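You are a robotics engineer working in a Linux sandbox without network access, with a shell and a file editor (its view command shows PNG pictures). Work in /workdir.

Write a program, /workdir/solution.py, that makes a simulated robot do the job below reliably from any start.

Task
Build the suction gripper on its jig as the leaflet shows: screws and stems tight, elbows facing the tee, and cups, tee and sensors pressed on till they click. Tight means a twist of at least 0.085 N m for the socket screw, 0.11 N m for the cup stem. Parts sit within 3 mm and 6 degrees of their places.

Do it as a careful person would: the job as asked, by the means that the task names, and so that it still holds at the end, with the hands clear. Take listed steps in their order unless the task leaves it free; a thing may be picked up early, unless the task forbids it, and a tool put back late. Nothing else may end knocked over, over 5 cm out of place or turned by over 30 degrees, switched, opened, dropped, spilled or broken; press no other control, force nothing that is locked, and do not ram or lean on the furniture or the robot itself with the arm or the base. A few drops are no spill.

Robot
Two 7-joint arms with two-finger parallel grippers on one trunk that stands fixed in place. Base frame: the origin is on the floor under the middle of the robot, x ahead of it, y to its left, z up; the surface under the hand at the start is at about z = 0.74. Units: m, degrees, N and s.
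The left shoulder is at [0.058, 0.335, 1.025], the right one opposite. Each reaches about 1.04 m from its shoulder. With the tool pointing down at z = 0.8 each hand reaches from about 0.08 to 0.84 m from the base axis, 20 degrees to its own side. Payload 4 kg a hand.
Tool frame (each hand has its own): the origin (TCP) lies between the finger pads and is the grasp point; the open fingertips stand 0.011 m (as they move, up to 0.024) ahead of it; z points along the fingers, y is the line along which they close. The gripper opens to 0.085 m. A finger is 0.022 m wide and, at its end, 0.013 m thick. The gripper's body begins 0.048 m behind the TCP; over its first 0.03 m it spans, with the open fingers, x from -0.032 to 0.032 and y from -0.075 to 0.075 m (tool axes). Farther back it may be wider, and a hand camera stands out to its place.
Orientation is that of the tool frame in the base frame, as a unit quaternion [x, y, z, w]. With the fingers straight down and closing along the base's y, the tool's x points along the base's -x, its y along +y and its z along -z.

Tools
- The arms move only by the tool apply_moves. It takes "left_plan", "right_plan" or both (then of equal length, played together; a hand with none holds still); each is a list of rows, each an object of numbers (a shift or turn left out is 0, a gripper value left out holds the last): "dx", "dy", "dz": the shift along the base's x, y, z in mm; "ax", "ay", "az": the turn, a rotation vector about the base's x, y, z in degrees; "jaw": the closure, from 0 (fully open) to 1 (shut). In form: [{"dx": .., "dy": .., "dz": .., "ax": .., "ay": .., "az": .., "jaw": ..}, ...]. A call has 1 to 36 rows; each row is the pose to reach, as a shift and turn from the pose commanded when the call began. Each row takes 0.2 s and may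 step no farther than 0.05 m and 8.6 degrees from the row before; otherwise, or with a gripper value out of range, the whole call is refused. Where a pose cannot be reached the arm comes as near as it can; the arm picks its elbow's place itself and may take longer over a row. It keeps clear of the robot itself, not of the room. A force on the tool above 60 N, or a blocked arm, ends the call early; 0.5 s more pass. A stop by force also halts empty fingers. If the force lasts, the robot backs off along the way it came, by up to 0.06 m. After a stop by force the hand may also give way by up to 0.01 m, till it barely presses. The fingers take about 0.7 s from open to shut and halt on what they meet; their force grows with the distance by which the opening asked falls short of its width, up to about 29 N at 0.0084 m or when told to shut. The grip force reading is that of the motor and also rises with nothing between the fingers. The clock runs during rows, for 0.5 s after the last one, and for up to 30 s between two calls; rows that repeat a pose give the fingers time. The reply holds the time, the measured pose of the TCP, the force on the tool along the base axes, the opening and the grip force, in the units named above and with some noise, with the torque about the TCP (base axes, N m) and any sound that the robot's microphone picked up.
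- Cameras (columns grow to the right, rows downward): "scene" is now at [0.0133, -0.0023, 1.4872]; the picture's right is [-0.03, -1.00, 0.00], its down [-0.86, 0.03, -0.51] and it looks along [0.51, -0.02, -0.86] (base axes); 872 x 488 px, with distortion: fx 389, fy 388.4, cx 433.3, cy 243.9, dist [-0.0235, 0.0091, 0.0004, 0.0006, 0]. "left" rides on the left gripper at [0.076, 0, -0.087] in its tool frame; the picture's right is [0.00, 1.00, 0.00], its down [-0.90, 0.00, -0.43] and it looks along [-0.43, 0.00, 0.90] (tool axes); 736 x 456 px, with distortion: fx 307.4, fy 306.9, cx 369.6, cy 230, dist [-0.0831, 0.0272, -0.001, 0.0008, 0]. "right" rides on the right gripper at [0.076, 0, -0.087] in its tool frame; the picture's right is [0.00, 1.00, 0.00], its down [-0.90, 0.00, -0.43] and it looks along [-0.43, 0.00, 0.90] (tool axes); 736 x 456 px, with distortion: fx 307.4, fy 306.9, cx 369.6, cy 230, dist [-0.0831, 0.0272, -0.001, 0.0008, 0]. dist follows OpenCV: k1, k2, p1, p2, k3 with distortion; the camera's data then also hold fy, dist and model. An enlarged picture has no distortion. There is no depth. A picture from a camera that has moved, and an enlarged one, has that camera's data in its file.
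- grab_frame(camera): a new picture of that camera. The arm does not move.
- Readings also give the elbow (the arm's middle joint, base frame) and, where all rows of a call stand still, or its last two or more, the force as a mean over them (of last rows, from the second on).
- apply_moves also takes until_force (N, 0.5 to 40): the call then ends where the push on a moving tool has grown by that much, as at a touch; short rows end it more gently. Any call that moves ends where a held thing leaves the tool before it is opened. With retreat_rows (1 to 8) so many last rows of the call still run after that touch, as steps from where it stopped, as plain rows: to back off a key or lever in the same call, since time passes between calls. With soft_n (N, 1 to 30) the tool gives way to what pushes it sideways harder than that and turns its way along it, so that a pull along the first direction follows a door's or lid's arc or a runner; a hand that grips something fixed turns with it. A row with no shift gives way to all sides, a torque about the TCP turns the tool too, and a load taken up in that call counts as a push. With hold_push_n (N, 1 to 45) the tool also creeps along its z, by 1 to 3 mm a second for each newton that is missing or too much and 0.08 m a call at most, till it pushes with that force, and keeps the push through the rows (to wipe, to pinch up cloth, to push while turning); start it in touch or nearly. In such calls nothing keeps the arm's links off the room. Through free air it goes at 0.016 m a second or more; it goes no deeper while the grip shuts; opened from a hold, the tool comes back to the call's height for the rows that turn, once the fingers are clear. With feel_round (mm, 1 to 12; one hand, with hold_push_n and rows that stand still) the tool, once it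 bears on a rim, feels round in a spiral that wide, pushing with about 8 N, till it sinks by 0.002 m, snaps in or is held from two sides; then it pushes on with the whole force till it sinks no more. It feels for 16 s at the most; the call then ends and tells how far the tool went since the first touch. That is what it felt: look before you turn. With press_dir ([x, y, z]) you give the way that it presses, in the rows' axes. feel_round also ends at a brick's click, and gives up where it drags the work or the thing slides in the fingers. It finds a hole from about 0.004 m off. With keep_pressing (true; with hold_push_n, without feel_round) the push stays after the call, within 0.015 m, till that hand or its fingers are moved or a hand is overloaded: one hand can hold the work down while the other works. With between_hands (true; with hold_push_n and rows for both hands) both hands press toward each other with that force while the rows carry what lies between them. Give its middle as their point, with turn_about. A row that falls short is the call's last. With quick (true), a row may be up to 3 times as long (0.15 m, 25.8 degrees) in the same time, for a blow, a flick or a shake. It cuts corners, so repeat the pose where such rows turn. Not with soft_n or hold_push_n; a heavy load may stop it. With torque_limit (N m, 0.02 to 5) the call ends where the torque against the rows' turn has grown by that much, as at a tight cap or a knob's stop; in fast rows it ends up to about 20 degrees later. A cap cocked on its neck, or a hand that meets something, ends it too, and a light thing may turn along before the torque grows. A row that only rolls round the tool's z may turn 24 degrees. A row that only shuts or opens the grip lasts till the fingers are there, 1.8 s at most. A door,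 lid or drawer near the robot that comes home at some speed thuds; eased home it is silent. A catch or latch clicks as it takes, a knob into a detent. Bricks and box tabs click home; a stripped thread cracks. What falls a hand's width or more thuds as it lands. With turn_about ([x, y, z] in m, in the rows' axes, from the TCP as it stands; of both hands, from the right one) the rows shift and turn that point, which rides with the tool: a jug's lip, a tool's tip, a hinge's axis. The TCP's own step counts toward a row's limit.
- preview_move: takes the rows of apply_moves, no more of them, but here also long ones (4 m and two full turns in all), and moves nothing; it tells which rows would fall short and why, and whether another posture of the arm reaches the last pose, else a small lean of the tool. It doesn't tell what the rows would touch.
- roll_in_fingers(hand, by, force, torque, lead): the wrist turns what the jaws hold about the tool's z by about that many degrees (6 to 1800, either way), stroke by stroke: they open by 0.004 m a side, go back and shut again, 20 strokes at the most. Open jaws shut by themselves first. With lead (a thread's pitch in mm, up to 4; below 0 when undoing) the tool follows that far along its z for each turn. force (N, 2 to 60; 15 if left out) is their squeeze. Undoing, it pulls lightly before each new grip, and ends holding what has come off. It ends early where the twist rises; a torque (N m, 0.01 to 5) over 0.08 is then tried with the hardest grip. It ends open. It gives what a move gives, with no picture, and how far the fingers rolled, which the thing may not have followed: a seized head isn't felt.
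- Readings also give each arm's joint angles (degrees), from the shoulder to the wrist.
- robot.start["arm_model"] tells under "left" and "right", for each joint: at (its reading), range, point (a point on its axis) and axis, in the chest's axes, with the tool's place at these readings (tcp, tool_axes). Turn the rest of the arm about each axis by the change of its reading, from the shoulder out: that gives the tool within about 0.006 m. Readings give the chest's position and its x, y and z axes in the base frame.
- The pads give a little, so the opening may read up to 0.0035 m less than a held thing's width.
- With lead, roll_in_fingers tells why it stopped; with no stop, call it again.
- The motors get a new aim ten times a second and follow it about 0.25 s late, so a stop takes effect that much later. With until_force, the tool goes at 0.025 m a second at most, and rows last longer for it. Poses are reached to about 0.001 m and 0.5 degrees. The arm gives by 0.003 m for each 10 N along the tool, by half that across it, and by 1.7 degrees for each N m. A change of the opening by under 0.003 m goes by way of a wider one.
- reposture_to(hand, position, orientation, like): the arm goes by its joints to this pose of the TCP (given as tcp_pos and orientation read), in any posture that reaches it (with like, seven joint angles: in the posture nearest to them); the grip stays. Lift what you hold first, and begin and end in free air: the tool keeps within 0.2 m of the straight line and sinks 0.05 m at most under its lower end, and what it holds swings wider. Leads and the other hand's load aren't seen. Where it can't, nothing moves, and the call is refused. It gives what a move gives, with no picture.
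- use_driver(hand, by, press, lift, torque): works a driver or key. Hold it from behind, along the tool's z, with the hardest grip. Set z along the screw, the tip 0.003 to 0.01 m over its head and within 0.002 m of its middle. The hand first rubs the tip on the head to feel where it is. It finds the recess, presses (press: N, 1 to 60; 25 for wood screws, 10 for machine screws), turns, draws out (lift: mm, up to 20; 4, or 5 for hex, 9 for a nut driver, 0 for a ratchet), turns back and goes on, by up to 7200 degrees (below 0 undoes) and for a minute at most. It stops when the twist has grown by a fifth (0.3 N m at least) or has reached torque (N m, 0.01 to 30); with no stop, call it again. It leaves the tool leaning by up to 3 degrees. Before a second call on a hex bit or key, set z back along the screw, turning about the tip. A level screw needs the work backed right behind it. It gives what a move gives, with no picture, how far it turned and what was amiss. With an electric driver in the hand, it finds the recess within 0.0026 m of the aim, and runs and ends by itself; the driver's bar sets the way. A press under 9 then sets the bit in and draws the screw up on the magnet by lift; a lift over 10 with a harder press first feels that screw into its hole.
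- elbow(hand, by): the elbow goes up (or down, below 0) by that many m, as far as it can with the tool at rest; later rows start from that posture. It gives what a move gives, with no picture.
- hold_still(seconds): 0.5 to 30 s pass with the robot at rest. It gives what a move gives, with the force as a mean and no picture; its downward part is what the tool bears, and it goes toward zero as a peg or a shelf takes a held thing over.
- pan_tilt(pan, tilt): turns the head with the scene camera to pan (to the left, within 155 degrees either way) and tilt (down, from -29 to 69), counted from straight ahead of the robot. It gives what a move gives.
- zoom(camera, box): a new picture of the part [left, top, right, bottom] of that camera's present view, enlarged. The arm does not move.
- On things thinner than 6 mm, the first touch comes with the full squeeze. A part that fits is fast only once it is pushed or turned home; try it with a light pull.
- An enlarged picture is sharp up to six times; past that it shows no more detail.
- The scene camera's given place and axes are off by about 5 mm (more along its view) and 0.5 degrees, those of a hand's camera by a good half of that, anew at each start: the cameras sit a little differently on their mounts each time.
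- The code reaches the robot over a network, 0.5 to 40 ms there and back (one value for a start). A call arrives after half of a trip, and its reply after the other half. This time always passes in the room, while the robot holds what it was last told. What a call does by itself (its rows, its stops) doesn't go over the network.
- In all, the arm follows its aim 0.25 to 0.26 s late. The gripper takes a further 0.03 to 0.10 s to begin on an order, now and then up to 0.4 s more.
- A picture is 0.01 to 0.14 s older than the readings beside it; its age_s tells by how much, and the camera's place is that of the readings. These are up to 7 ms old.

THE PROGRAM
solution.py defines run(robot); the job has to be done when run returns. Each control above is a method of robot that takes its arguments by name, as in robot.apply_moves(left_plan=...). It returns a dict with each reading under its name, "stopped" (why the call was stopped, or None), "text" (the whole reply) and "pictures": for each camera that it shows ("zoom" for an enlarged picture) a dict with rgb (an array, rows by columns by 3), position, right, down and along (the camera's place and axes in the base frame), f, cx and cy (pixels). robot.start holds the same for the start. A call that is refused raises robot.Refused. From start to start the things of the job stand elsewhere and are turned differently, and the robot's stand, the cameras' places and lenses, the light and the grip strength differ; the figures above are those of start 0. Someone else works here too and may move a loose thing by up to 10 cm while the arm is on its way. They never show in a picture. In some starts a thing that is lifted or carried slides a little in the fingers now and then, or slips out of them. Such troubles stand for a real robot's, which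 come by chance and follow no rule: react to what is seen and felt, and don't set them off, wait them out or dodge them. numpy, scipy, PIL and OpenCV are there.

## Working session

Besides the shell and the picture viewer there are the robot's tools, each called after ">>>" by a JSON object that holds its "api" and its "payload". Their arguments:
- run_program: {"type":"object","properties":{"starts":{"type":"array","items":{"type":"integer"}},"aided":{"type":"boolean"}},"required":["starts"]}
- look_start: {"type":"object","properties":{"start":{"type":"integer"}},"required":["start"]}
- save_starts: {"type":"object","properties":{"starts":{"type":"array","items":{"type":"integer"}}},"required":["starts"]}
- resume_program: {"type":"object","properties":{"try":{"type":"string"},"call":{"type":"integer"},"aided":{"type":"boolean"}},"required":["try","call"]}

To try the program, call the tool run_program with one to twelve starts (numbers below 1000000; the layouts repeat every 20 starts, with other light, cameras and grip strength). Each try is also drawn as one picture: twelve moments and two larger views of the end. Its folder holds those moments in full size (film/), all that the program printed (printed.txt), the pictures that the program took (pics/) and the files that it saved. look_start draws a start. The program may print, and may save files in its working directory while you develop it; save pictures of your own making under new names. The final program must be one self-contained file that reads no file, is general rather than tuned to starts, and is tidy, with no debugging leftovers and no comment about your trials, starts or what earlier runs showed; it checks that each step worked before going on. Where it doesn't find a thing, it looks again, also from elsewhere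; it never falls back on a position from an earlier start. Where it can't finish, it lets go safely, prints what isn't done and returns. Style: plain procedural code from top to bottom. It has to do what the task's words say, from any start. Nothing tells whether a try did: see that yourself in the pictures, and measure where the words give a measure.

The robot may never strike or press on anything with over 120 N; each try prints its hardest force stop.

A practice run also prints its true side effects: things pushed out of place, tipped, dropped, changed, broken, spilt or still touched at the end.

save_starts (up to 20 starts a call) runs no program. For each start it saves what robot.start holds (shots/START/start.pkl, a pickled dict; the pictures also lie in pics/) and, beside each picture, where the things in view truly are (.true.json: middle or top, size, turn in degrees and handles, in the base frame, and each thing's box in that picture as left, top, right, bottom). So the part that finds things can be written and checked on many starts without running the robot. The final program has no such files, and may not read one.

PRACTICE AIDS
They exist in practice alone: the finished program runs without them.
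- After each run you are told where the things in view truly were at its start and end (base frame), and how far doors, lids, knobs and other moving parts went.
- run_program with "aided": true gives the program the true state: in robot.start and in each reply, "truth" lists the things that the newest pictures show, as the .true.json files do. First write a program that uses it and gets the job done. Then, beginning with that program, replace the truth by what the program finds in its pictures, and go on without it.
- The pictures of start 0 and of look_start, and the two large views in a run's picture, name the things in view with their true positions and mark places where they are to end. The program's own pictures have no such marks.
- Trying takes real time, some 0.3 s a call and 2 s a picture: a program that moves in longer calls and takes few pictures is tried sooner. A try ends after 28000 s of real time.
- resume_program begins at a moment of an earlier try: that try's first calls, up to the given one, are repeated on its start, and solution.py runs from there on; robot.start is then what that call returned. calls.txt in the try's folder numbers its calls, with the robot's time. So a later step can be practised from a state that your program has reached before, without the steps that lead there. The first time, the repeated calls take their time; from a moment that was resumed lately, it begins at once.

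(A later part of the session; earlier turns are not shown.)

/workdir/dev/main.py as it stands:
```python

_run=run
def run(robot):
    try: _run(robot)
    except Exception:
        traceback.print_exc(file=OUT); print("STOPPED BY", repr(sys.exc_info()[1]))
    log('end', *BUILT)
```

```bash
cd /workdir && wc -l src/*.py dev/hooks.py dev/main.py && cat src/a_geometry.py src/b_parts.py
```

```text
  223 src/a_geometry.py
  170 src/b_parts.py
  166 src/c_vision.py
  270 src/d_arms.py
  251 src/e_survey.py
  154 src/f_grips.py
  206 src/g_handling.py
  279 src/h_building.py
   63 src/z_run.py
   83 dev/hooks.py
    7 dev/main.py
 1872 total
"""Builds the suction gripper on its jig, in the order of the leaflet.

Lengths are in mm, angles in degrees, and a pose is a 4 x 4 matrix in the base frame.
A part's own frame has its origin in the middle of its foot and z up, as it sits when built in.
"""
import collections
import functools
import itertools

import cv2
import numpy as np
from scipy import ndimage
from scipy.spatial.transform import Rotation

inv = np.linalg.inv
norm = np.linalg.norm


# ---------------------------------------------------------------- poses

def pose(x=0.0, y=0.0, z=0.0, yaw=0.0, pitch=0.0, roll=0.0):
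    result = np.eye(4)
    result[:3, :3] = Rotation.from_euler("ZYX", [yaw, pitch, roll], degrees=True).as_matrix()
    result[:3, 3] = x, y, z
    return result


def nudged(start, shift=(0, 0, 0), turn=(0, 0, 0)):
    """The pose shifted, and turned about its own origin, both along the outer axes."""
    result = start.copy()
    result[:3, :3] = Rotation.from_rotvec(np.radians(turn)).as_matrix() @ start[:3, :3]
    result[:3, 3] += shift
    return result


def at_height(start, z):
    return nudged(start, (0, 0, z - start[2, 3]))


def turn_between(start, end):
    return np.degrees(Rotation.from_matrix(end[:3, :3] @ start[:3, :3].T).as_rotvec())


def carried(frame, points):
    return np.asarray(points, float) @ frame[:3, :3].T + frame[:3, 3]


def unit(vectors):
    return vectors / np.maximum(norm(vectors, axis=-1, keepdims=True), 1e-9)


def heading(vector):
    return np.degrees(np.arctan2(vector[1], vector[0]))


def angle_between(a, b):
    return np.degrees(np.arccos(np.clip(unit(np.asarray(a, float)) @ unit(np.asarray(b, float)), -1, 1)))


def lean(frame):
    return angle_between(frame[:3, 2], (0, 0, 1))


def wrapped(angle, period=360.0):
    return (angle + period / 2) % period - period / 2


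# ---------------------------------------------------------------- shapes
# A shape is a set of convex bodies: "planes" bound them, "skin" holds points on them
# (place, normal, colour) and "edges" holds points on their edges (place, direction,
# the normals of the two faces, and whether the edge shows only as an outline).

SIDES = 20
PLAIN, DARK, RED, GREEN, BLUE, BRASS, ORANGE = range(7)
NOTHING = dict(planes=np.zeros((0, SIDES + 2, 4)), edges=np.zeros((0, 13)), skin=np.zeros((0, 7)),
               corners=np.zeros((0, 3)))


def spaced(a, b, step):
    count = max(int(norm(np.subtract(b, a)) / step + 0.5), 1)
    return a + np.outer((np.arange(count) + 0.5) / count, np.subtract(b, a))


def around(count, radius, z):
    angles = np.arange(count) * 2 * np.pi / count
    return np.c_[radius * np.cos(angles), radius * np.sin(angles), np.full(count, z)]


def rows_of(*columns):
    count = max(len(column) for column in columns if np.ndim(column) == 2)
    return np.hstack([np.broadcast_to(column, (count, np.shape(column)[-1])) for column in columns])


def bounds(lower, upper):
    sides = unit(np.cross(np.roll(lower, -1, 0) - lower, upper - lower))
    planes = np.vstack([np.c_[sides, (sides * lower).sum(1)], [0, 0, -1, -lower[0, 2]], [0, 0, 1, upper[0, 2]]])
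    return np.pad(planes, ((0, SIDES - len(lower)), (0, 0)), mode="edge")


def prism(lower, upper, colour=PLAIN, step=None):
    """The body between two level polygons."""
    planes = bounds(lower, upper)
    step = step or np.clip(np.ptp(np.vstack([lower, upper]), axis=0).max() / 50, 0.8, 4.0)
    edges, skin = [], []
    for i in range(len(lower)):
        j = (i + 1) % len(lower)
        for a, b, other in ((lower[i], lower[j], (0, 0, -1)), (upper[i], upper[j], (0, 0, 1)),
                            (lower[j], upper[j], planes[j, :3])):
            edges.append(rows_of(spaced(a, b, step), unit(b - a), planes[i, :3], other, [0]))
        for a, b in zip(spaced(lower[i], lower[j], 4 * step), spaced(upper[i], upper[j], 4 * step)):
            skin.append(rows_of(spaced(a, b, 4 * step), planes[i, :3], [colour]))
            for rim, level, facing in ((a, lower, -1), (b, upper, 1)):
                skin.append(rows_of([0.7 * rim + 0.3 * level.mean(0)], (0, 0, facing), [colour]))
    return dict(planes=planes[None], edges=np.vstack(edges), skin=np.vstack(skin), corners=np.vstack([lower, upper]))


def box(x0, x1, y0, y1, z0, z1, colour=PLAIN, step=None):
    corners = np.array([[x0, y0], [x1, y0], [x1, y1], [x0, y1]], float)
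    return prism(rows_of(corners, [z0]), rows_of(corners, [z1]), colour, step)


def turned(*profile, step=0.8):
    """A round body from its profile, foot first: (radius, height), with a colour wherever a new one begins."""
    points = np.array([point[:2] for point in profile], float)
    normals = np.vstack([(0, -1), unit(np.diff(points, axis=0))[:, ::-1] * (1, -1), (0, 1)])
    planes, edges, skin, corners, colour = [], [], [], [], PLAIN
    for i, (radius, z) in enumerate(points):
        count = int(2 * np.pi * radius / step)
        soft = normals[i] @ normals[i + 1] > 0.5 and not (i and len(profile[i]) > 2)
        colour = profile[i][2] if len(profile[i]) > 2 else colour
        edges.append(rows_of(around(count, radius, z), np.cross((0, 0, 1), around(count, 1, 0)),
                             around(count, *normals[i]), around(count, *normals[i + 1]), [soft]))
        corners.append(around(8, radius, z))
        if i in (0, len(points) - 1):
            skin.append(rows_of(around(12, 0.8 * radius, z), (0, 0, 1 if i else -1), [colour]))
        if i + 1 < len(points) and points[i + 1, 1] > z:
            planes.append(bounds(around(SIDES, radius, z), around(SIDES, *points[i + 1])))
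            faces = around(96, *normals[i + 1])[1::2]
            slope = unit(points[i + 1] - points[i])
            for point in spaced(points[i], points[i + 1], step):
                edges.append(rows_of(around(48, *point), around(48, *slope), faces, np.roll(faces, 1, 0), [1]))
            for point in spaced(points[i], points[i + 1], 4 * step):
                skin.append(rows_of(around(12, *point), around(12, *normals[i + 1]), [colour]))
    return dict(planes=np.array(planes), edges=np.vstack(edges), skin=np.vstack(skin), corners=np.vstack(corners))


def circle(x, y, z, radius, facing=1, step=1.0):
    """The rim of a hole, or a mark, on a face that looks up (1) or down (-1)."""
    count = int(2 * np.pi * radius / step)
    return dict(NOTHING, edges=rows_of(around(count, radius, z) + (x, y, 0), np.cross((0, 0, 1), around(count, 1, 0)),
                                       (0, 0, facing), (0, 0, facing), [0]))


def lines(facing, step, *ends):
    """Straight marks that show from the side that they face."""
    return dict(NOTHING, edges=np.vstack([rows_of(spaced(a, b, step), unit(np.subtract(b, a)), facing, facing, [0])
                                          for a, b in ends]))


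def joined(*shapes):
    return {key: np.concatenate([shape[key] for shape in (NOTHING, *shapes)]) for key in NOTHING}


def placed(shape, frame):
    turn, shift = frame[:3, :3].T, frame[:3, 3]
    normals = shape["planes"][..., :3] @ turn
    edges, skin = shape["edges"], shape["skin"]
    return dict(planes=np.dstack([normals, shape["planes"][..., 3] + normals @ shift]),
                edges=np.c_[edges[:, :3] @ turn + shift, (edges[:, 3:12].reshape(-1, 3) @ turn).reshape(-1, 9),
                            edges[:, 12]],
                skin=np.c_[skin[:, :3] @ turn + shift, skin[:, 3:6] @ turn, skin[:, 6]],
                corners=shape["corners"] @ turn + shift)


def in_sight(points, eye, planes):
    """Tells for each point whether no body stands between it and the eye."""
    if not len(planes) or not len(points):
        return np.ones(len(points), bool)
    flat = planes.reshape(-1, 4).astype(np.float32)
    at_point = points.astype(np.float32) @ flat[:, :3].T - flat[:, 3] + 0.2
    at_eye = flat[:, :3] @ eye.astype(np.float32) - flat[:, 3]
    fall = at_point - at_eye
    crossing = at_point / np.where(fall == 0, np.float32(1e-6), fall)
    shape = (len(points), *planes.shape[:2])
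    enters = np.where(fall > 0, crossing, np.float32(0)).reshape(shape).max(2)
    leaves = np.where(fall <= 0, crossing, np.float32(1)).reshape(shape).min(2)
    return ~(np.maximum(enters, 0) < np.minimum(leaves, 1)).any(1)


def outline(shape, frame, eye, screen=NOTHING, most=500):
    """The shape's edges that the eye can see when it stands at this pose, in the shape's frame."""
    edges = shape["edges"]
    own_eye = carried(inv(frame), eye)
    ray = own_eye - edges[:, :3]
    first, second = (ray * edges[:, 6:9]).sum(1) > 0, (ray * edges[:, 9:12]).sum(1) > 0
    edges = thinned(edges[np.where(edges[:, 12] > 0, first ^ second, first | second)], most)
    edges = edges[in_sight(edges[:, :3], own_eye, shape["planes"])]
    return edges[in_sight(carried(frame, edges[:, :3]), eye, screen["planes"]), :6]


def thinned(rows, most):
    return rows if len(rows) <= most else rows[np.linspace(0, len(rows) - 1, most).astype(int)]


def gaps(points, planes):
    """How far each point is from the bodies at least; below 0 where it is inside one."""
    result = np.full(len(points), np.inf)
    points = np.asarray(points, np.float32).T
    for body in planes.astype(np.float32):
        result = np.minimum(result, (body[:, :3] @ points - body[:, 3:]).max(0))
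    return result


def middle(shape):
    return (shape["edges"][:, :3].min(0) + shape["edges"][:, :3].max(0)) / 2


def grid(radius, step):
    """Level shifts that fill a disc."""
    ticks = np.arange(-int(radius / step), int(radius / step) + 1) * step
    shifts = np.array(np.meshgrid(ticks, ticks, [0.0])).reshape(3, -1).T
    return shifts[norm(shifts, axis=1) <= radius]



# ---------------------------------------------------------------- the parts and the bench

def both(make):
    return joined(make(-1), make(1))


def sideways(shape, z, yaw=0):
    return placed(shape, pose(z=z, yaw=yaw, pitch=90))


SHAPES = dict(
    block=joined(box(-26, 26, -22, 22, 0, 40), circle(0, 0, 0, 10.3, -1),
                 both(lambda s: joined(circle(18 * s, 0, 40, 3.3), circle(0, 14 * s, 40, 4.4)))),
    dowel=joined(turned((2.9, 0), (3.9, 1.4), (3.9, 22.6), (2.9, 24)),
                 circle(0, 0, 0, 2.9, -1, 0.5), circle(0, 0, 24, 2.9, 1, 0.5)),
    bar=joined(box(-100, 100, -21.8, 21.8, 0, 8, RED, 0.8),
               *(circle(s * x, s * y, 8, r, 1, 1.5) for s in (-1, 1) for x, y, r in
                 ((18, 0, 3.5), (0, 14, 4.4), (55, 0, 4.28), (55, 0, 7.8), (87, 0, 4.28))), circle(0, 0, 8, 4.28, 1, 1.5)),
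    screw=joined(turned((2.4, 0, DARK), (2.9, 0.8), (2.9, 14), (4.8, 14), (4.8, 19.7), (4.5, 20)),
                 circle(0, 0, 20, 3.1, 1, 0.8)),
    stem=joined(turned((2.8, 0), (4, 1.2), (4, 8)), prism(around(6, 9.75, 8), around(6, 9.75, 20)),
                turned((4.44, 20), (4.44, 48.5), (3.3, 50)), circle(0, 0, 50, 2.9, 1, 0.6)),
    elbow=joined(turned((8.4, 0, DARK), (8.85, 0.5), (8.85, 12.6), (8.5, 13)), circle(0, 0, 13, 4.9), circle(0, 0, 0, 4.9, -1),
                 sideways(turned((5.8, 6, DARK), (5.8, 19.5), (5.95, 19.7, BLUE), (5.95, 22.5)), 6.5)),
    spacer=joined(turned((7.6, 0, BRASS), (7.92, 0.5), (7.92, 9.5), (7.6, 10)), circle(0, 0, 10, 7.6), circle(0, 0, 0, 7.6, -1),
                  circle(0, 0, 10, 5.1), circle(0, 0, 0, 5.1, -1)),
    cup=turned((8, 0, GREEN), (8, 7.6), (7, 8), (9.4, 10.6), (7, 13.5), (10.75, 17.8)),
    tee=joined(turned((2.5, 0), (3.8, 1.2), (3.8, 8), (7, 8, DARK), (7, 35.3), (6.4, 36)), both(lambda s: sideways(
        turned((5.8, 4, DARK), (5.8, 11.9), (5.9, 12, BLUE), (5.9, 14), (3, 14, PLAIN), (3, 30.7)), 25.8, 90 + 90 * s))),
    sensor=turned((2.9, 0), (3.9, 1.2), (3.9, 7.4), (5.95, 7.4), (5.95, 40.8, ORANGE), (5.95, 52.4), (5.4, 53)),
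    jig=joined(box(-94.8, 94.8, -59.8, 59.8, 0, 15.6), turned((16, 15.6), (16, 41.6)), box(-8.5, 8.5, -5.8, 5.8, 42, 61.5)),
    tray=box(-105, 105, -80, 80, 0, 14),
    key=joined(turned((9, 0), (9, 34), (4, 34), (4, 86), step=2), box(-12, 12, -40, 40, 85, 105)),
    rest=joined(box(-80, 80, -25, 25, 0, 4), both(lambda s: box(70 * s - 4, 70 * s + 4, -25, 25, 4, 16))),
    leaflet=placed(joined(box(0, 4, -210, 210, 0, 300), box(-0.6, 0, -177, -63, 31, 56, RED),
                          box(-0.3, 0, -174, -66, 9, 78, DARK)), pose(z=4, pitch=30)),
    neighbour=joined(box(-140, 60, -700, -440, 0, 14), box(60, 260, -700, -460, 0, 75)))

# grip: height of the fingertips over the foot; closings: the step between the directions to grip it from;
# period: the turn that leaves it the same; entry, seat: height of its foot over the table where it first meets
# its counterpart, and when home; inside: the depth at which it has found its way in;
# fallen: how it may come to lie, as (tilt, turn about its own axis).
Part = collections.namedtuple("Part", "grip closings period entry seat inside fallen")
PARTS = dict(
    block=Part(22, 90, 180, 62, 42, 18, ((90, 0), (90, 90), (180, 0))),
    dowel=Part(14.5, 15, 15, 82, 70, 9, ((90, 0),)),
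    bar=Part(1.3, 180, 180, 94, 82, 10, ((8, 0), (18, 0), (30, 0), (20, 90), (42, 90), (66, 90), (90, 90))),
    screw=Part(14.5, 15, 15, 90, 76, 5, ((82, 0), (180, 0))),
    stem=Part(28, 15, 15, 90, 82.5, 1.8, ((90, 30), (98, 30))),
    elbow=Part(1.5, 90, 360, 133, 102.5, 4, ((90, 90),)),
    spacer=Part(1.5, 15, 15, 133, 115.5, 4, ((90, 0),)),
    cup=Part(3, 15, 15, 133, 125.5, 1.8, ((80, 0), (180, 0))),
    tee=Part(21, 180, 180, 90, 82, 1.8, ((90, 90),)),
    sensor=Part(34, 15, 15, 90, 82, 1.8, ((90, 0), (180, 0))))
ROUND = ("dowel", "screw", "spacer", "cup", "sensor")
PINS = ("dowel", "screw", "stem", "tee", "sensor")
CLICKING = ("cup", "tee", "sensor")
FASTENED = ("screw", "stem", *CLICKING)

# length: how far it screws in; strokes: the long turns that run it down; tight: the twist in N m that the job asks for.
Thread = collections.namedtuple("Thread", "length strokes tight")
THREADS = dict(screw=Thread(5.5, 6, 0.085), stem=Thread(3.7, 3, 0.11))

# The leaflet's steps: each part with its seat (x, y, turn) on the assembly.
STEPS = {"block": (0, 0, 0), "dowel 1": (0, -14, 0), "dowel 2": (0, 14, 0), "bar": (0, 0, 0),
         "screw 1": (-18, 0, 0), "screw 2": (18, 0, 0), "stem 1": (-55, 0, 0), "stem 2": (55, 0, 0),
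         "elbow 1": (-55, 0, 0), "elbow 2": (55, 0, 180), "spacer 1": (-55, 0, 0), "spacer 2": (55, 0, 0),
         "cup 1": (-55, 0, 0), "cup 2": (55, 0, 0), "tee": (0, 0, 0), "sensor 1": (-87, 0, 0), "sensor 2": (87, 0, 0)}
TRAY_SLOTS = {"dowel 1": (-82.5, -54, 5), "dowel 2": (-27.5, -54, 5), "screw 1": (-82.5, 0, 5), "screw 2": (-82.5, 54, 5),
              "stem 1": (-27.5, 0, 7), "stem 2": (-27.5, 54, 7), "sensor 1": (27.5, 0, 7), "sensor 2": (27.5, 54, 7),
              "tee": (82, -40, 7, 90), "key": (88, 56, 14)}
LOOSE = ("bar", "block", "cup 1", "cup 2", "elbow 1", "elbow 2", "spacer 1", "spacer 2")
TABLE = 740.0

STATE = {}
THINGS = {}
BODIES = {}
LAST_SEEN = {}
BUILT = []
FLAWS = []


def kind_of(name):
    return name.split()[0]


def put(name, frame):
    """Notes where a thing is."""
    body = placed(SHAPES[kind_of(name)], frame)
    centre = carried(frame, middle(SHAPES[kind_of(name)]))
    THINGS[name], LAST_SEEN[name] = frame, centre
    BODIES[name] = dict(body, centre=centre, radius=norm(body["corners"] - centre, axis=1).max())


def forget(name):
    THINGS.pop(name, None)
    BODIES.pop(name, None)


def seat_of(name, height=0.0):
    """The part's pose when it is built in, or that far over it."""
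    x, y, yaw = STEPS[name]
    return STATE["assembly"] @ pose(x, y, PARTS[kind_of(name)].seat + height, yaw)


def note_assembly(frame):
    """Notes where the spigot is and how the parts on it are turned."""
    STATE["assembly"] = pose(*frame[:2, 3], TABLE, heading(frame[:3, 0]))
    put("jig", pose(*frame[:2, 3], TABLE, heading(THINGS["jig"][:3, 0])))
    for name in BUILT:
        put(name, seat_of(name))


def others(point, radius, without=()):
    """The bodies of the things near a point, to hide what lies behind them."""
    return dict(NOTHING, planes=np.concatenate([NOTHING["planes"]] + [
        body["planes"] for name, body in BODIES.items()
        if name not in without and norm(body["centre"] - point) < radius + body["radius"]]))


def distance(shape, frame, body):
    points = carried(frame, thinned(shape["edges"], 700)[:, :3])
    return min(gaps(points, body["planes"]).min(),
               gaps(carried(inv(frame), thinned(body["edges"], 500)[:, :3]), shape["planes"]).min())


def clearance(shape, frame, without=(), enough=12.0):
    """How near the shape at this pose comes to the table or to a thing on it, up to enough."""
    bodies = [body for name, body in BODIES.items() if name not in without]
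    rough = gaps(carried(inv(frame), [body["centre"] for body in bodies]), shape["planes"])
    least = min(carried(frame, shape["corners"])[:, 2].min() - TABLE, enough)
    for body, apart in zip(bodies, rough):
        if apart - body["radius"] < least:
            least = min(least, distance(shape, frame, body))
    return least


def resting(kind, point, yaw=0, tilt=0, spin=0):
    """The part's pose when it lies like that with its middle over a point of a level surface."""
    frame = pose(yaw=yaw, pitch=tilt) @ pose(yaw=spin)
    centre = carried(frame, middle(SHAPES[kind]))
    return nudged(frame, np.subtract(point, (*centre[:2], carried(frame, SHAPES[kind]["corners"])[:, 2].min())))


def ways_to_rest(kind, step, fallen=True):
    """All poses that the part can have on a level surface, with its middle over the origin."""
    upright = 1 if kind in ROUND else 60 if kind == "stem" else PARTS[kind].period
    ways = [(0, 0), *PARTS[kind].fallen] if fallen else [(0, 0)]
    return [resting(kind, (0, 0, 0), yaw, tilt, spin) for tilt, spin in ways
            for yaw in np.arange(0, 360 if tilt % 180 else upright, step)]


def free_places(kind, points, fallen):
    """The places over and under these points where such a part may stand, or may have come to rest after a fall."""
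    points = points * (1, 1, 0) + (0, 0, TABLE)
    planes = others(points.mean(0), np.ptp(points, axis=0).max() + 100)["planes"]
    places = [points + (0, 0, 16)] if kind == "bar" else []
    if fallen or kind != "bar":
        places.append(points[gaps(points + (0, 0, 5), planes) > 0.5])
    for name, height in (("jig", 16), ("tray", 14), ("rest", 4), ("block", 40), ("bar", 8)):
        if fallen and name in THINGS:
            flat = points + (0, 0, THINGS[name][2, 3] + height - TABLE)
            places.append(flat[(gaps(flat - (0, 0, 2), BODIES[name]["planes"]) < 0) & (gaps(flat + (0, 0, 5), planes) > 0.5)])
    for name, slot in TRAY_SLOTS.items():
        place = carried(THINGS["tray"], [slot[:3]])
        if kind_of(name) == kind and name not in THINGS and norm((points - place)[:, :2], axis=1).min() < 5:
            places.append(place + grid(2, 1))
    return np.vstack(places)
```

```bash
cd /workdir && cat src/c_vision.py src/d_arms.py
```

```text
# ---------------------------------------------------------------- finding shapes in pictures

HUES = {RED: (5, 20, 0.4), GREEN: (140, 40, 0.3), BLUE: (213, 25, 0.42), BRASS: (40, 35, 0.2), ORANGE: (26, 18, 0.45)}


def project(picture, points):
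    local = carried(inv(picture["camera"]), points)
    return local[..., :2] / np.maximum(local[..., 2:], 1.0) * picture["f"] + picture["centre"]


def sampled(image, pixels, border=cv2.BORDER_CONSTANT):
    pixels = np.clip(pixels, -9999, 9999).astype(np.float32)
    return cv2.remap(image, pixels[..., 0], pixels[..., 1], cv2.INTER_LINEAR, borderMode=border)


def pixels_per_mm(picture, point):
    return picture["f"] / max(carried(inv(picture["camera"]), point)[2], 1.0)


def drawn(picture, edges, frame):
    """Where these edges fall in the picture, and their directions there."""
    pixels = project(picture, carried(frame, edges[:, :3]))
    return pixels, unit(project(picture, carried(frame, edges[:, :3] + 0.1 * edges[:, 3:6])) - pixels)


def within(picture, pixels, margin=4):
    return ((pixels > margin) & (pixels < np.array(picture["rgb"].shape[1::-1]) - margin)).all(-1)


def tones(picture):
    if "tones" not in picture:
        picture["tones"] = cv2.GaussianBlur(np.sqrt(picture["rgb"].astype(np.float32) + 4), (0, 0), 1.0)
    return picture["tones"]


def edge_field(picture):
    """For each pixel, the doubled direction of the edge there, weak ones counting almost as strong ones."""
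    if "field" not in picture:
        across, along = (cv2.Sobel(tones(picture), cv2.CV_32F, *order) / 8 for order in ((1, 0), (0, 1)))
        field = np.dstack([(across ** 2 - along ** 2).sum(2), 2 * (across * along).sum(2)])
        strength = np.sqrt(norm(field, axis=2, keepdims=True)) + 1e-6
        picture["field"] = field / (strength * (strength + 0.25))
    return picture["field"]


def colour_map(picture, colour):
    """How well each pixel fits that colour, from 0 to 1."""
    if colour not in picture:
        smooth = cv2.GaussianBlur(picture["rgb"].astype(np.float32) / 255, (0, 0), 0.8)
        hue, saturation, value = cv2.split(cv2.cvtColor(smooth, cv2.COLOR_RGB2HSV))
        if colour == DARK:
            match = np.clip((0.55 - value / np.percentile(value, 75)) / 0.15, 0, 1)
        else:
            wanted, width, least = HUES[colour]
            match = np.clip(2 - 2 * abs(wrapped(hue - wanted)) / width, 0, 1) * np.clip((saturation - least) / 0.15, 0, 1)
        picture[colour] = match.astype(np.float32)
    return picture[colour]


def searched(picture, shape, guesses, shifts, step, screen=NOTHING):
    """Tries each guess at each shift. Gives for each shift how well its best guess fits the picture, and which it is."""
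    eye, view = picture["camera"][:3, 3], inv(picture["camera"])
    centre = carried(guesses[0], middle(shape))
    blur = max(0.5 * step * pixels_per_mm(picture, centre + shifts.mean(0)), 0.7)
    field = cv2.GaussianBlur(edge_field(picture), (0, 0), blur) * np.float32(np.hypot(1, blur / 2))
    cells = np.unique(np.round((shifts - shifts.mean(0)) / (0.15 * norm(centre + shifts.mean(0) - eye))),
                      axis=0, return_inverse=True)[1].ravel()
    scores = np.zeros((len(shifts), len(guesses)))
    for cell in range(cells.max() + 1):
        mean = shifts[cells == cell].mean(0)
        moves = ((shifts[cells == cell] - mean) @ view[:3, :3].T).astype(np.float32)[:, None]

        def swept(points):
            local = carried(view @ frame, points).astype(np.float32) + moves
            return local[..., :2] * (np.float32(picture["f"]) / np.maximum(local[..., 2:], 1)) + picture["centre"]

        for i, guess in enumerate(guesses):
            frame = nudged(guess, mean)
            edges = outline(shape, frame, eye, screen, 140)
            pixels, directions = drawn(picture, edges, frame)
            edges, directions = edges[within(picture, pixels, -20)], directions[within(picture, pixels, -20)]
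            if len(edges) < 10:
                continue
            doubled = np.c_[directions[:, 1] ** 2 - directions[:, 0] ** 2, -2 * directions[:, 0] * directions[:, 1]]
            score = (sampled(field, swept(edges[:, :3])) * doubled).sum((1, 2)) / max(len(edges), 30)
            skin = coloured_skin(shape, frame, eye, screen)
            matches = [sampled(colour_map(picture, colour), swept(skin[skin[:, 6] == colour, :3])).mean(1)
                       for colour in np.unique(skin[:, 6])]
            fit = np.mean(matches, 0) if matches else float((shape["skin"][:, 6] == PLAIN).all())
            scores[cells == cell, i] = score * (0.25 + 0.75 * fit)
    return scores.max(1), scores.argmax(1)


def coloured_skin(shape, frame, eye, screen):
    own_eye = carried(inv(frame), eye)
    skin = shape["skin"][shape["skin"][:, 6] != PLAIN]
    skin = thinned(skin[(unit(own_eye - skin[:, :3]) * skin[:, 3:6]).sum(1) > 0.25], 60)
    skin = skin[in_sight(skin[:, :3], own_eye, shape["planes"])]
    return skin[in_sight(carried(frame, skin[:, :3]), eye, screen["planes"])]


def best_match(picture, shape, guesses, shifts, step, screen=NOTHING):
    scores, choices = searched(picture, shape, guesses, shifts, step, screen)
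    return nudged(guesses[choices[scores.argmax()]], shifts[scores.argmax()]), scores.max()


def edge_offsets(picture, pixels, directions, reach):
    """How far beside each pixel the picture has an edge of that direction, and whether it has one."""
    normals = directions[:, ::-1] * (1, -1)
    steps = np.arange(-reach - 2, reach + 2.01, 0.5)
    line = pixels[:, None] + steps[None, :, None] * normals[:, None]
    profile = sum(sampled(tones(picture), line + aside * directions[:, None], cv2.BORDER_REPLICATE)
                  for aside in (-3, -1.5, 0, 1.5, 3)) / 5
    slope = 2 * norm(ndimage.gaussian_filter1d(profile, 1.2, axis=1, order=1, mode="nearest"), axis=2)
    before, here, after = slope[:, 3:-5], slope[:, 4:-4], slope[:, 5:-3]
    merit = np.where((here >= before) & (here >= after) & (here > 0.07), here / (here + 0.3), 0)
    best = np.argmax(merit * np.exp(-(steps[4:-4] / reach) ** 2), axis=1)
    rows = np.arange(len(pixels))
    before, here, after = before[rows, best], here[rows, best], after[rows, best]
    offsets = steps[4:-4][best] + 0.25 * (before - after) / np.minimum(before - 2 * here + after, -1e-6)
    return offsets, normals, merit[rows, best] * within(picture, pixels)


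def fitted(pictures, shape, guess, slack, screen=NOTHING, reach=2.0, prior=None):
    """Moves the shape from the guess on to the edges in the pictures.

    slack holds how far it may be from the prior: three shifts and three turns along the outer axes.
    Gives the pose, and the share of the shape's visible edges that the pictures bear out.
    """
    prior = guess if prior is None else prior
    slack = np.maximum(np.array(slack, float), 1e-3)
    frame, share = guess, 0.0
    for stage in (1.0, 0.6, 0.35, 0.15, 0.0):
        rows, wants, merits, widths = [], [], [], []
        for picture in pictures:
            edges = outline(shape, frame, picture["camera"][:3, 3], screen, 900)
            pixels, directions = drawn(picture, edges, frame)
            shown = within(picture, pixels)
            if shown.sum() < 6:
                continue
            edges, pixels, directions = edges[shown], pixels[shown], directions[shown]
            points = carried(frame, edges[:, :3])
            scale = pixels_per_mm(picture, points.mean(0))
            width = max(stage * reach * scale, 0.45 * scale, 2.0)
            offsets, normals, merit = edge_offsets(picture, pixels, directions, np.ceil(width))
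            pull = np.stack([((project(picture, points + axis * 0.01) - pixels) * normals).sum(1) * 100
                             for axis in np.eye(3)], 1)
            rows.append(np.c_[pull, np.radians(np.cross(points - frame[:3, 3], pull))])
            wants.append(offsets)
            merits.append(merit)
            widths.append(np.full(len(merit), width))
        if not rows:
            return guess, 0.0
        rows, wants, merits, widths = (np.concatenate(item) for item in (rows, wants, merits, widths))
        astray = np.r_[frame[:3, 3] - prior[:3, 3], turn_between(prior, frame)]
        step = np.zeros(6)
        for _ in range(8):
            weights = merits / (1 + (3 * (wants - rows @ step) / widths) ** 2) ** 2 / widths ** 2
            weights *= min(1.0, 150 / len(weights))
            step = np.linalg.solve(rows.T * weights @ rows + np.diag(slack ** -2),
                                   rows.T * weights @ wants - astray / slack ** 2)
        frame = nudged(frame, step[:3], step[3:])
        share = float(np.mean(np.minimum(merits * 2.5, 1) * (np.abs(wants - rows @ step) < widths - 0.9)))
    return frame, share


# ---------------------------------------------------------------- the arms

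HANDS = ("left", "right")
SIDE = dict(left=1, right=-1)
OTHER = dict(left="right", right="left")
WIDE = 85.0
TRAVEL = 965.0
AIMS = {}


def act(control, **arguments):
    reply = getattr(STATE["robot"], control)(**arguments)
    if "left_tcp_pos" in reply:
        STATE["reading"] = reply
    for line in reply["text"].splitlines():
        if "heard" in line and ("snap" in line or "click" in line):
            STATE["clicked"] = True
    return reply


def reading(hand, name):
    return np.array(STATE["reading"][f"{hand}_{name}"], float)


def measured(hand):
    result = pose(*reading(hand, "tcp_pos") * 1000)
    result[:3, :3] = Rotation.from_quat(reading(hand, "orientation")).as_matrix()
    return result


def note_aim(hand, aim=None, doubt=None):
    """Keeps track of the pose last commanded, which lies nearer to the truth than a reading does.

    After a stop it is only known from the readings; doubt is its variance in square mm.
    """
    now = measured(hand)
    if aim is None or norm(now[:3, 3] - aim[:3, 3]) > 5 or norm(turn_between(now, aim)) > 2:
        AIMS[hand] = now, 0.4
    else:
        doubt = AIMS[hand][1] if doubt is None else doubt
        gain = doubt / (doubt + 0.6)
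        AIMS[hand] = nudged(aim, gain * (now[:3, 3] - aim[:3, 3])), doubt * (1 - gain)


def tool(hand):
    """The best estimate of the tool's pose."""
    aim, doubt = AIMS[hand]
    now = measured(hand)
    return nudged(now, (aim[:3, 3] - now[:3, 3]) * 0.4 / (doubt + 0.6))


def opening(hand):
    return float(reading(hand, "opening")) * 1000


def downward(x, y, z, yaw):
    return pose(x, y, z, yaw, 180)


def tool_yaw(frame):
    return heading(frame[:3, 1]) - 90


def tip(width):
    """How far the fingertips stand ahead of the tool's origin at this opening."""
    return np.sqrt(57.15 ** 2 - (width / 2 - 5.9) ** 2) - 32.77


def rectangle(x, inner, outer, z):
    return np.array([[-x, inner, z], [x, inner, z], [x, outer, z], [-x, outer, z]], float)


@functools.lru_cache
def gripper(width):
    """The hand as a shape in its tool frame."""
    inner, end = width / 2, tip(width)
    finger = joined(box(-11, 11, inner, inner + 14, end - 8, end),
                    prism(rectangle(11, inner, inner + 36, end - 32), rectangle(11, inner, inner + 14, end - 8)),
                    prism(rectangle(20, inner, 79, -35), rectangle(20, inner, inner + 36, max(end - 31, -34))),
                    box(-20, 20, inner, 79, -48, -35))
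    return joined(finger, placed(finger, pose(yaw=180)), box(-38, 38, -76, 76, -140, -48),
                  box(-55, -38, -40, 40, -140, -55), box(38, 100, -22, 22, -140, -82), box(-55, 55, -55, 55, -290, -140))


def fingers(width):
    """The two fingers alone, which is all of the hand that can hide things from its camera."""
    return dict(NOTHING, planes=gripper(round(width, 1))["planes"][:8])


def jaw(width):
    return float(np.clip((85.3 - width) / 85.7, 0, 1))


def posture(hand, goal, margin=8):
    """Joint angles that reach the pose with the elbow up and a little outward and a margin for the wrist, or None."""
    model = STATE["robot"].start["arm_model"][hand]
    joints = np.array(model["point"]) * 1000
    upper, fore = norm(joints[3] - joints[1]), norm(joints[5] - joints[3])
    shoulder = joints[1] + np.array(STATE["robot"].start["chest position"]) * 1000
    span = goal[:3, 3] - goal[:3, 2] * norm(np.array(model["tcp"]) * 1000 - joints[5]) - shoulder
    if not abs(upper - fore) + 1 < norm(span) < upper + fore - 12:
        return None
    bend = 180 - np.degrees(np.arccos((upper ** 2 + fore ** 2 - span @ span) / (2 * upper * fore)))
    lift = np.degrees(np.arcsin(fore * np.sin(np.radians(bend)) / norm(span)))
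    limits = np.array(model["range"]) + np.outer((4, 4, 4, 2, 4, 4, margin), (1, -1))
    for swivel in (20, 35, 5, 50, -10):
        arm = Rotation.from_euler("ZYZ", [heading(span), angle_between(span, (0, 0, 1)), -SIDE[hand] * swivel],
                                  degrees=True) * Rotation.from_euler("y", -lift, degrees=True)
        wrist = (arm * Rotation.from_euler("y", bend, degrees=True)).inv() * Rotation.from_matrix(goal[:3, :3])
        angles = np.r_[arm.as_euler("ZYZ", degrees=True), bend, wrist.as_euler("ZYZ", degrees=True) + (0, 0, 180)]
        angles = wrapped(angles * (-SIDE[hand], 1, SIDE[hand], 1, SIDE[hand], 1, SIDE[hand]))
        if (angles > limits[:, 0]).all() and (angles < limits[:, 1]).all():
            return angles
    return None


def row(shift=(0, 0, 0), turn=(0, 0, 0), width=None):
    result = dict(zip(("dx", "dy", "dz", "ax", "ay", "az"), map(float, (*shift, *turn))))
    return result if width is None else dict(result, jaw=jaw(width))


def play(hand, rows, **options):
    reply = act("apply_moves", **{f"{hand}_plan": rows}, **options)
    last = [rows[-1][key] for key in ("dx", "dy", "dz", "ax", "ay", "az")]
    if reply["stopped"] or {"hold_push_n", "turn_about"} & set(options):
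        note_aim(hand)
    elif any(last):
        note_aim(hand, nudged(AIMS[hand][0], last[:3], last[3:]))
    return reply


def route(start, goal, step=40.0, spin=0.0):
    """The poses on the straight way to the goal. A wide spin tells which way round to turn."""
    spin = spin + turn_between(nudged(start, turn=(0, 0, spin)), goal)[2] if abs(spin) > 90 else 0.0
    rest = turn_between(nudged(start, turn=(0, 0, spin)), goal)
    shift = goal[:3, 3] - start[:3, 3]
    count = int(max(norm(shift) / step, (abs(spin) + norm(rest)) / 8.2)) + 1
    return [nudged(nudged(start, turn=(0, 0, spin * part)), shift * part, rest * part)
            for part in np.arange(1, count + 1) / count]


def follow(hand, poses, width=None, **options):
    """Moves the tool through the poses, and gives the last reply."""
    poses = list(poses)
    while True:
        start, rows = AIMS[hand][0], []
        while poses and len(rows) < 36 and norm(turn_between(start, poses[0])) < 170:
            frame = poses.pop(0)
            rows.append(row(frame[:3, 3] - start[:3, 3], turn_between(start, frame), width))
        reply = play(hand, rows, **options)
        if reply["stopped"] or not poses:
            return reply


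def glide(hand, *stations, width=None, step=40.0, **options):
    """Moves the tool straight from station to station."""
    poses = []
    for start, goal in zip((AIMS[hand][0], *stations), stations):
        poses += route(start, goal, step) + [goal] * ("until_force" not in options)
    return follow(hand, poses, width, **options)


def arrived(hand, goal, shift=3.0, turn=2.0):
    return norm(tool(hand)[:3, 3] - goal[:3, 3]) < shift and norm(turn_between(tool(hand), goal)) < turn


def swing(hand, goal):
    """Goes through free air by the joints, which also brings the elbow back to its place."""
    angles = posture(hand, goal)
    try:
        act("reposture_to", hand=hand, position=(goal[:3, 3] / 1000).tolist(),
            orientation=Rotation.from_matrix(goal[:3, :3]).as_quat().tolist(),
            **({} if angles is None else dict(like=angles.tolist())))
        note_aim(hand, goal, 0.0)
    except STATE["robot"].Refused:
        glide(hand, goal)


def aloft(hand, frame):
    """The pose at the height for travel, drawn in toward the robot as far as the arm's reach demands."""
    frame = at_height(frame, max(TRAVEL, frame[2, 3]))
    inward = unit(np.array([60, 335 * SIDE[hand], frame[2, 3]]) - frame[:3, 3])
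    nearer = (nudged(frame, inward * step) for step in range(0, 91, 15))
    return next((near for near in nearer if posture(hand, near, 0) is not None), frame)


def rise(hand):
    if tool(hand)[2, 3] < TRAVEL - 10:
        glide(hand, aloft(hand, tool(hand)))


def park(hand):
    goal = downward(370, 450 * SIDE[hand], 980, 30 * SIDE[hand])
    if not arrived(hand, goal, 10, 10):
        rise(hand)
        swing(hand, goal)


def travel(hand, goal, width):
    """Brings the empty hand to a pose from above, with the other hand out of the way."""
    park(OTHER[hand])
    rise(hand)
    swing(hand, aloft(hand, goal))
    glide(hand, goal, width=width)
    return arrived(hand, goal)


def set_opening(hand, width):
    """Opens or shuts the fingers; 0 gives the hardest grip."""
    play(hand, [row(width=width if width else -1)])
    return opening(hand)


# ---------------------------------------------------------------- the cameras

NOMINAL_MOUNT = pose(76, 0, -87, pitch=-25.52) @ pose(yaw=90)
MOUNTS = dict(left=NOMINAL_MOUNT, right=NOMINAL_MOUNT, scene=np.eye(4))
FINGER_MARKS = ((11, 1.52, -25, 11, 1.52, 4), (11, 6.55, -25, 11, 6.55, 4), (11, 1.5, -26.5, 11, 7, -26.5),
                (-11, 0, -20, -11, 0, 2), (-6, 0, 11, 6, 0, 11))


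def camera_pose(data):
    result = np.eye(4)
    result[:3] = np.c_[data["right"], data["down"], data["along"], np.array(data["position"]) * 1000]
    return result


def photo(camera, point=None, span=None):
    """A picture without distortion; with a point, enlarged till it shows about span mm from top to bottom there."""
    lens = STATE["robot"].start["pictures"][camera]
    size = np.array(lens["rgb"].shape[1::-1], float)
    middle, half = size / 2, size / 2
    if point is not None:
        local = carried(inv(tool(camera) @ MOUNTS[camera] if camera in HANDS else camera_pose(lens)), point)
        aside = local[:2] / local[2]
        half = size / 2 * np.clip(span / local[2] * lens["f"] / size[1], 1 / 6, 1)
        middle = aside * (1 + lens.get("dist", [0])[0] * min(aside @ aside, 1)) * lens["f"] + (lens["cx"], lens["cy"])
        middle = np.clip(middle, half, size - half)
    data = act("zoom", camera=camera, box=[*(middle - half).tolist(), *(middle + half).tolist()])["pictures"]["zoom"]
    picture = dict(rgb=np.asarray(data["rgb"]), f=data["f"], centre=np.array([data["cx"], data["cy"]]), source=camera)
    if camera not in HANDS:
        return dict(picture, camera=MOUNTS[camera] @ camera_pose(data))
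    holder = camera_pose(data) @ inv(NOMINAL_MOUNT)
    holder = nudged(holder, (tool(camera)[:3, 3] - holder[:3, 3]) * 0.7, turn_between(holder, tool(camera)) / 2)
    return dict(picture, tool=holder, camera=holder @ MOUNTS[camera], opening=opening(camera))


def hiding(picture, point, without=(), radius=120):
    """What may stand in the way in this picture of the place."""
    near = others(point, radius, without)
    hand = picture["source"]
    return joined(near, placed(fingers(picture["opening"]), picture["tool"])) if hand in HANDS else near


def calibrate(hand):
    """Finds where the hand's camera really sits, from the edges of the open fingers in its pictures."""
    inner = opening(hand) / 2
    marks = both(lambda s: lines((1, 0, -1), 1.0, *(((x0, s * (inner + y0), z0), (x1, s * (inner + y1), z1))
                 for x0, y0, z0, x1, y1, z1 in FINGER_MARKS)))
    lens = pose(*NOMINAL_MOUNT[:3, 3])
    marks = placed(marks, inv(lens))
    pictures = [dict(photo(hand, carried(tool(hand), (4, side * (inner + 3), -8)), 42), camera=NOMINAL_MOUNT)
                for side in (-1, 1)]
    shifts = np.vstack([grid(11, 0.8) + (0, 0, z) for z in np.arange(-14, 14.1, 0.8)])
    scores = sum(searched(picture, marks, [lens], shifts, 0.8)[0] for picture in pictures)
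    seen, share = fitted(pictures, marks, nudged(lens, shifts[scores.argmax()]), (4, 4, 4, 0.3, 0.3, 0.3),
                         reach=1.0, prior=lens)
    MOUNTS[hand] = lens @ inv(seen) @ NOMINAL_MOUNT
    return share
```

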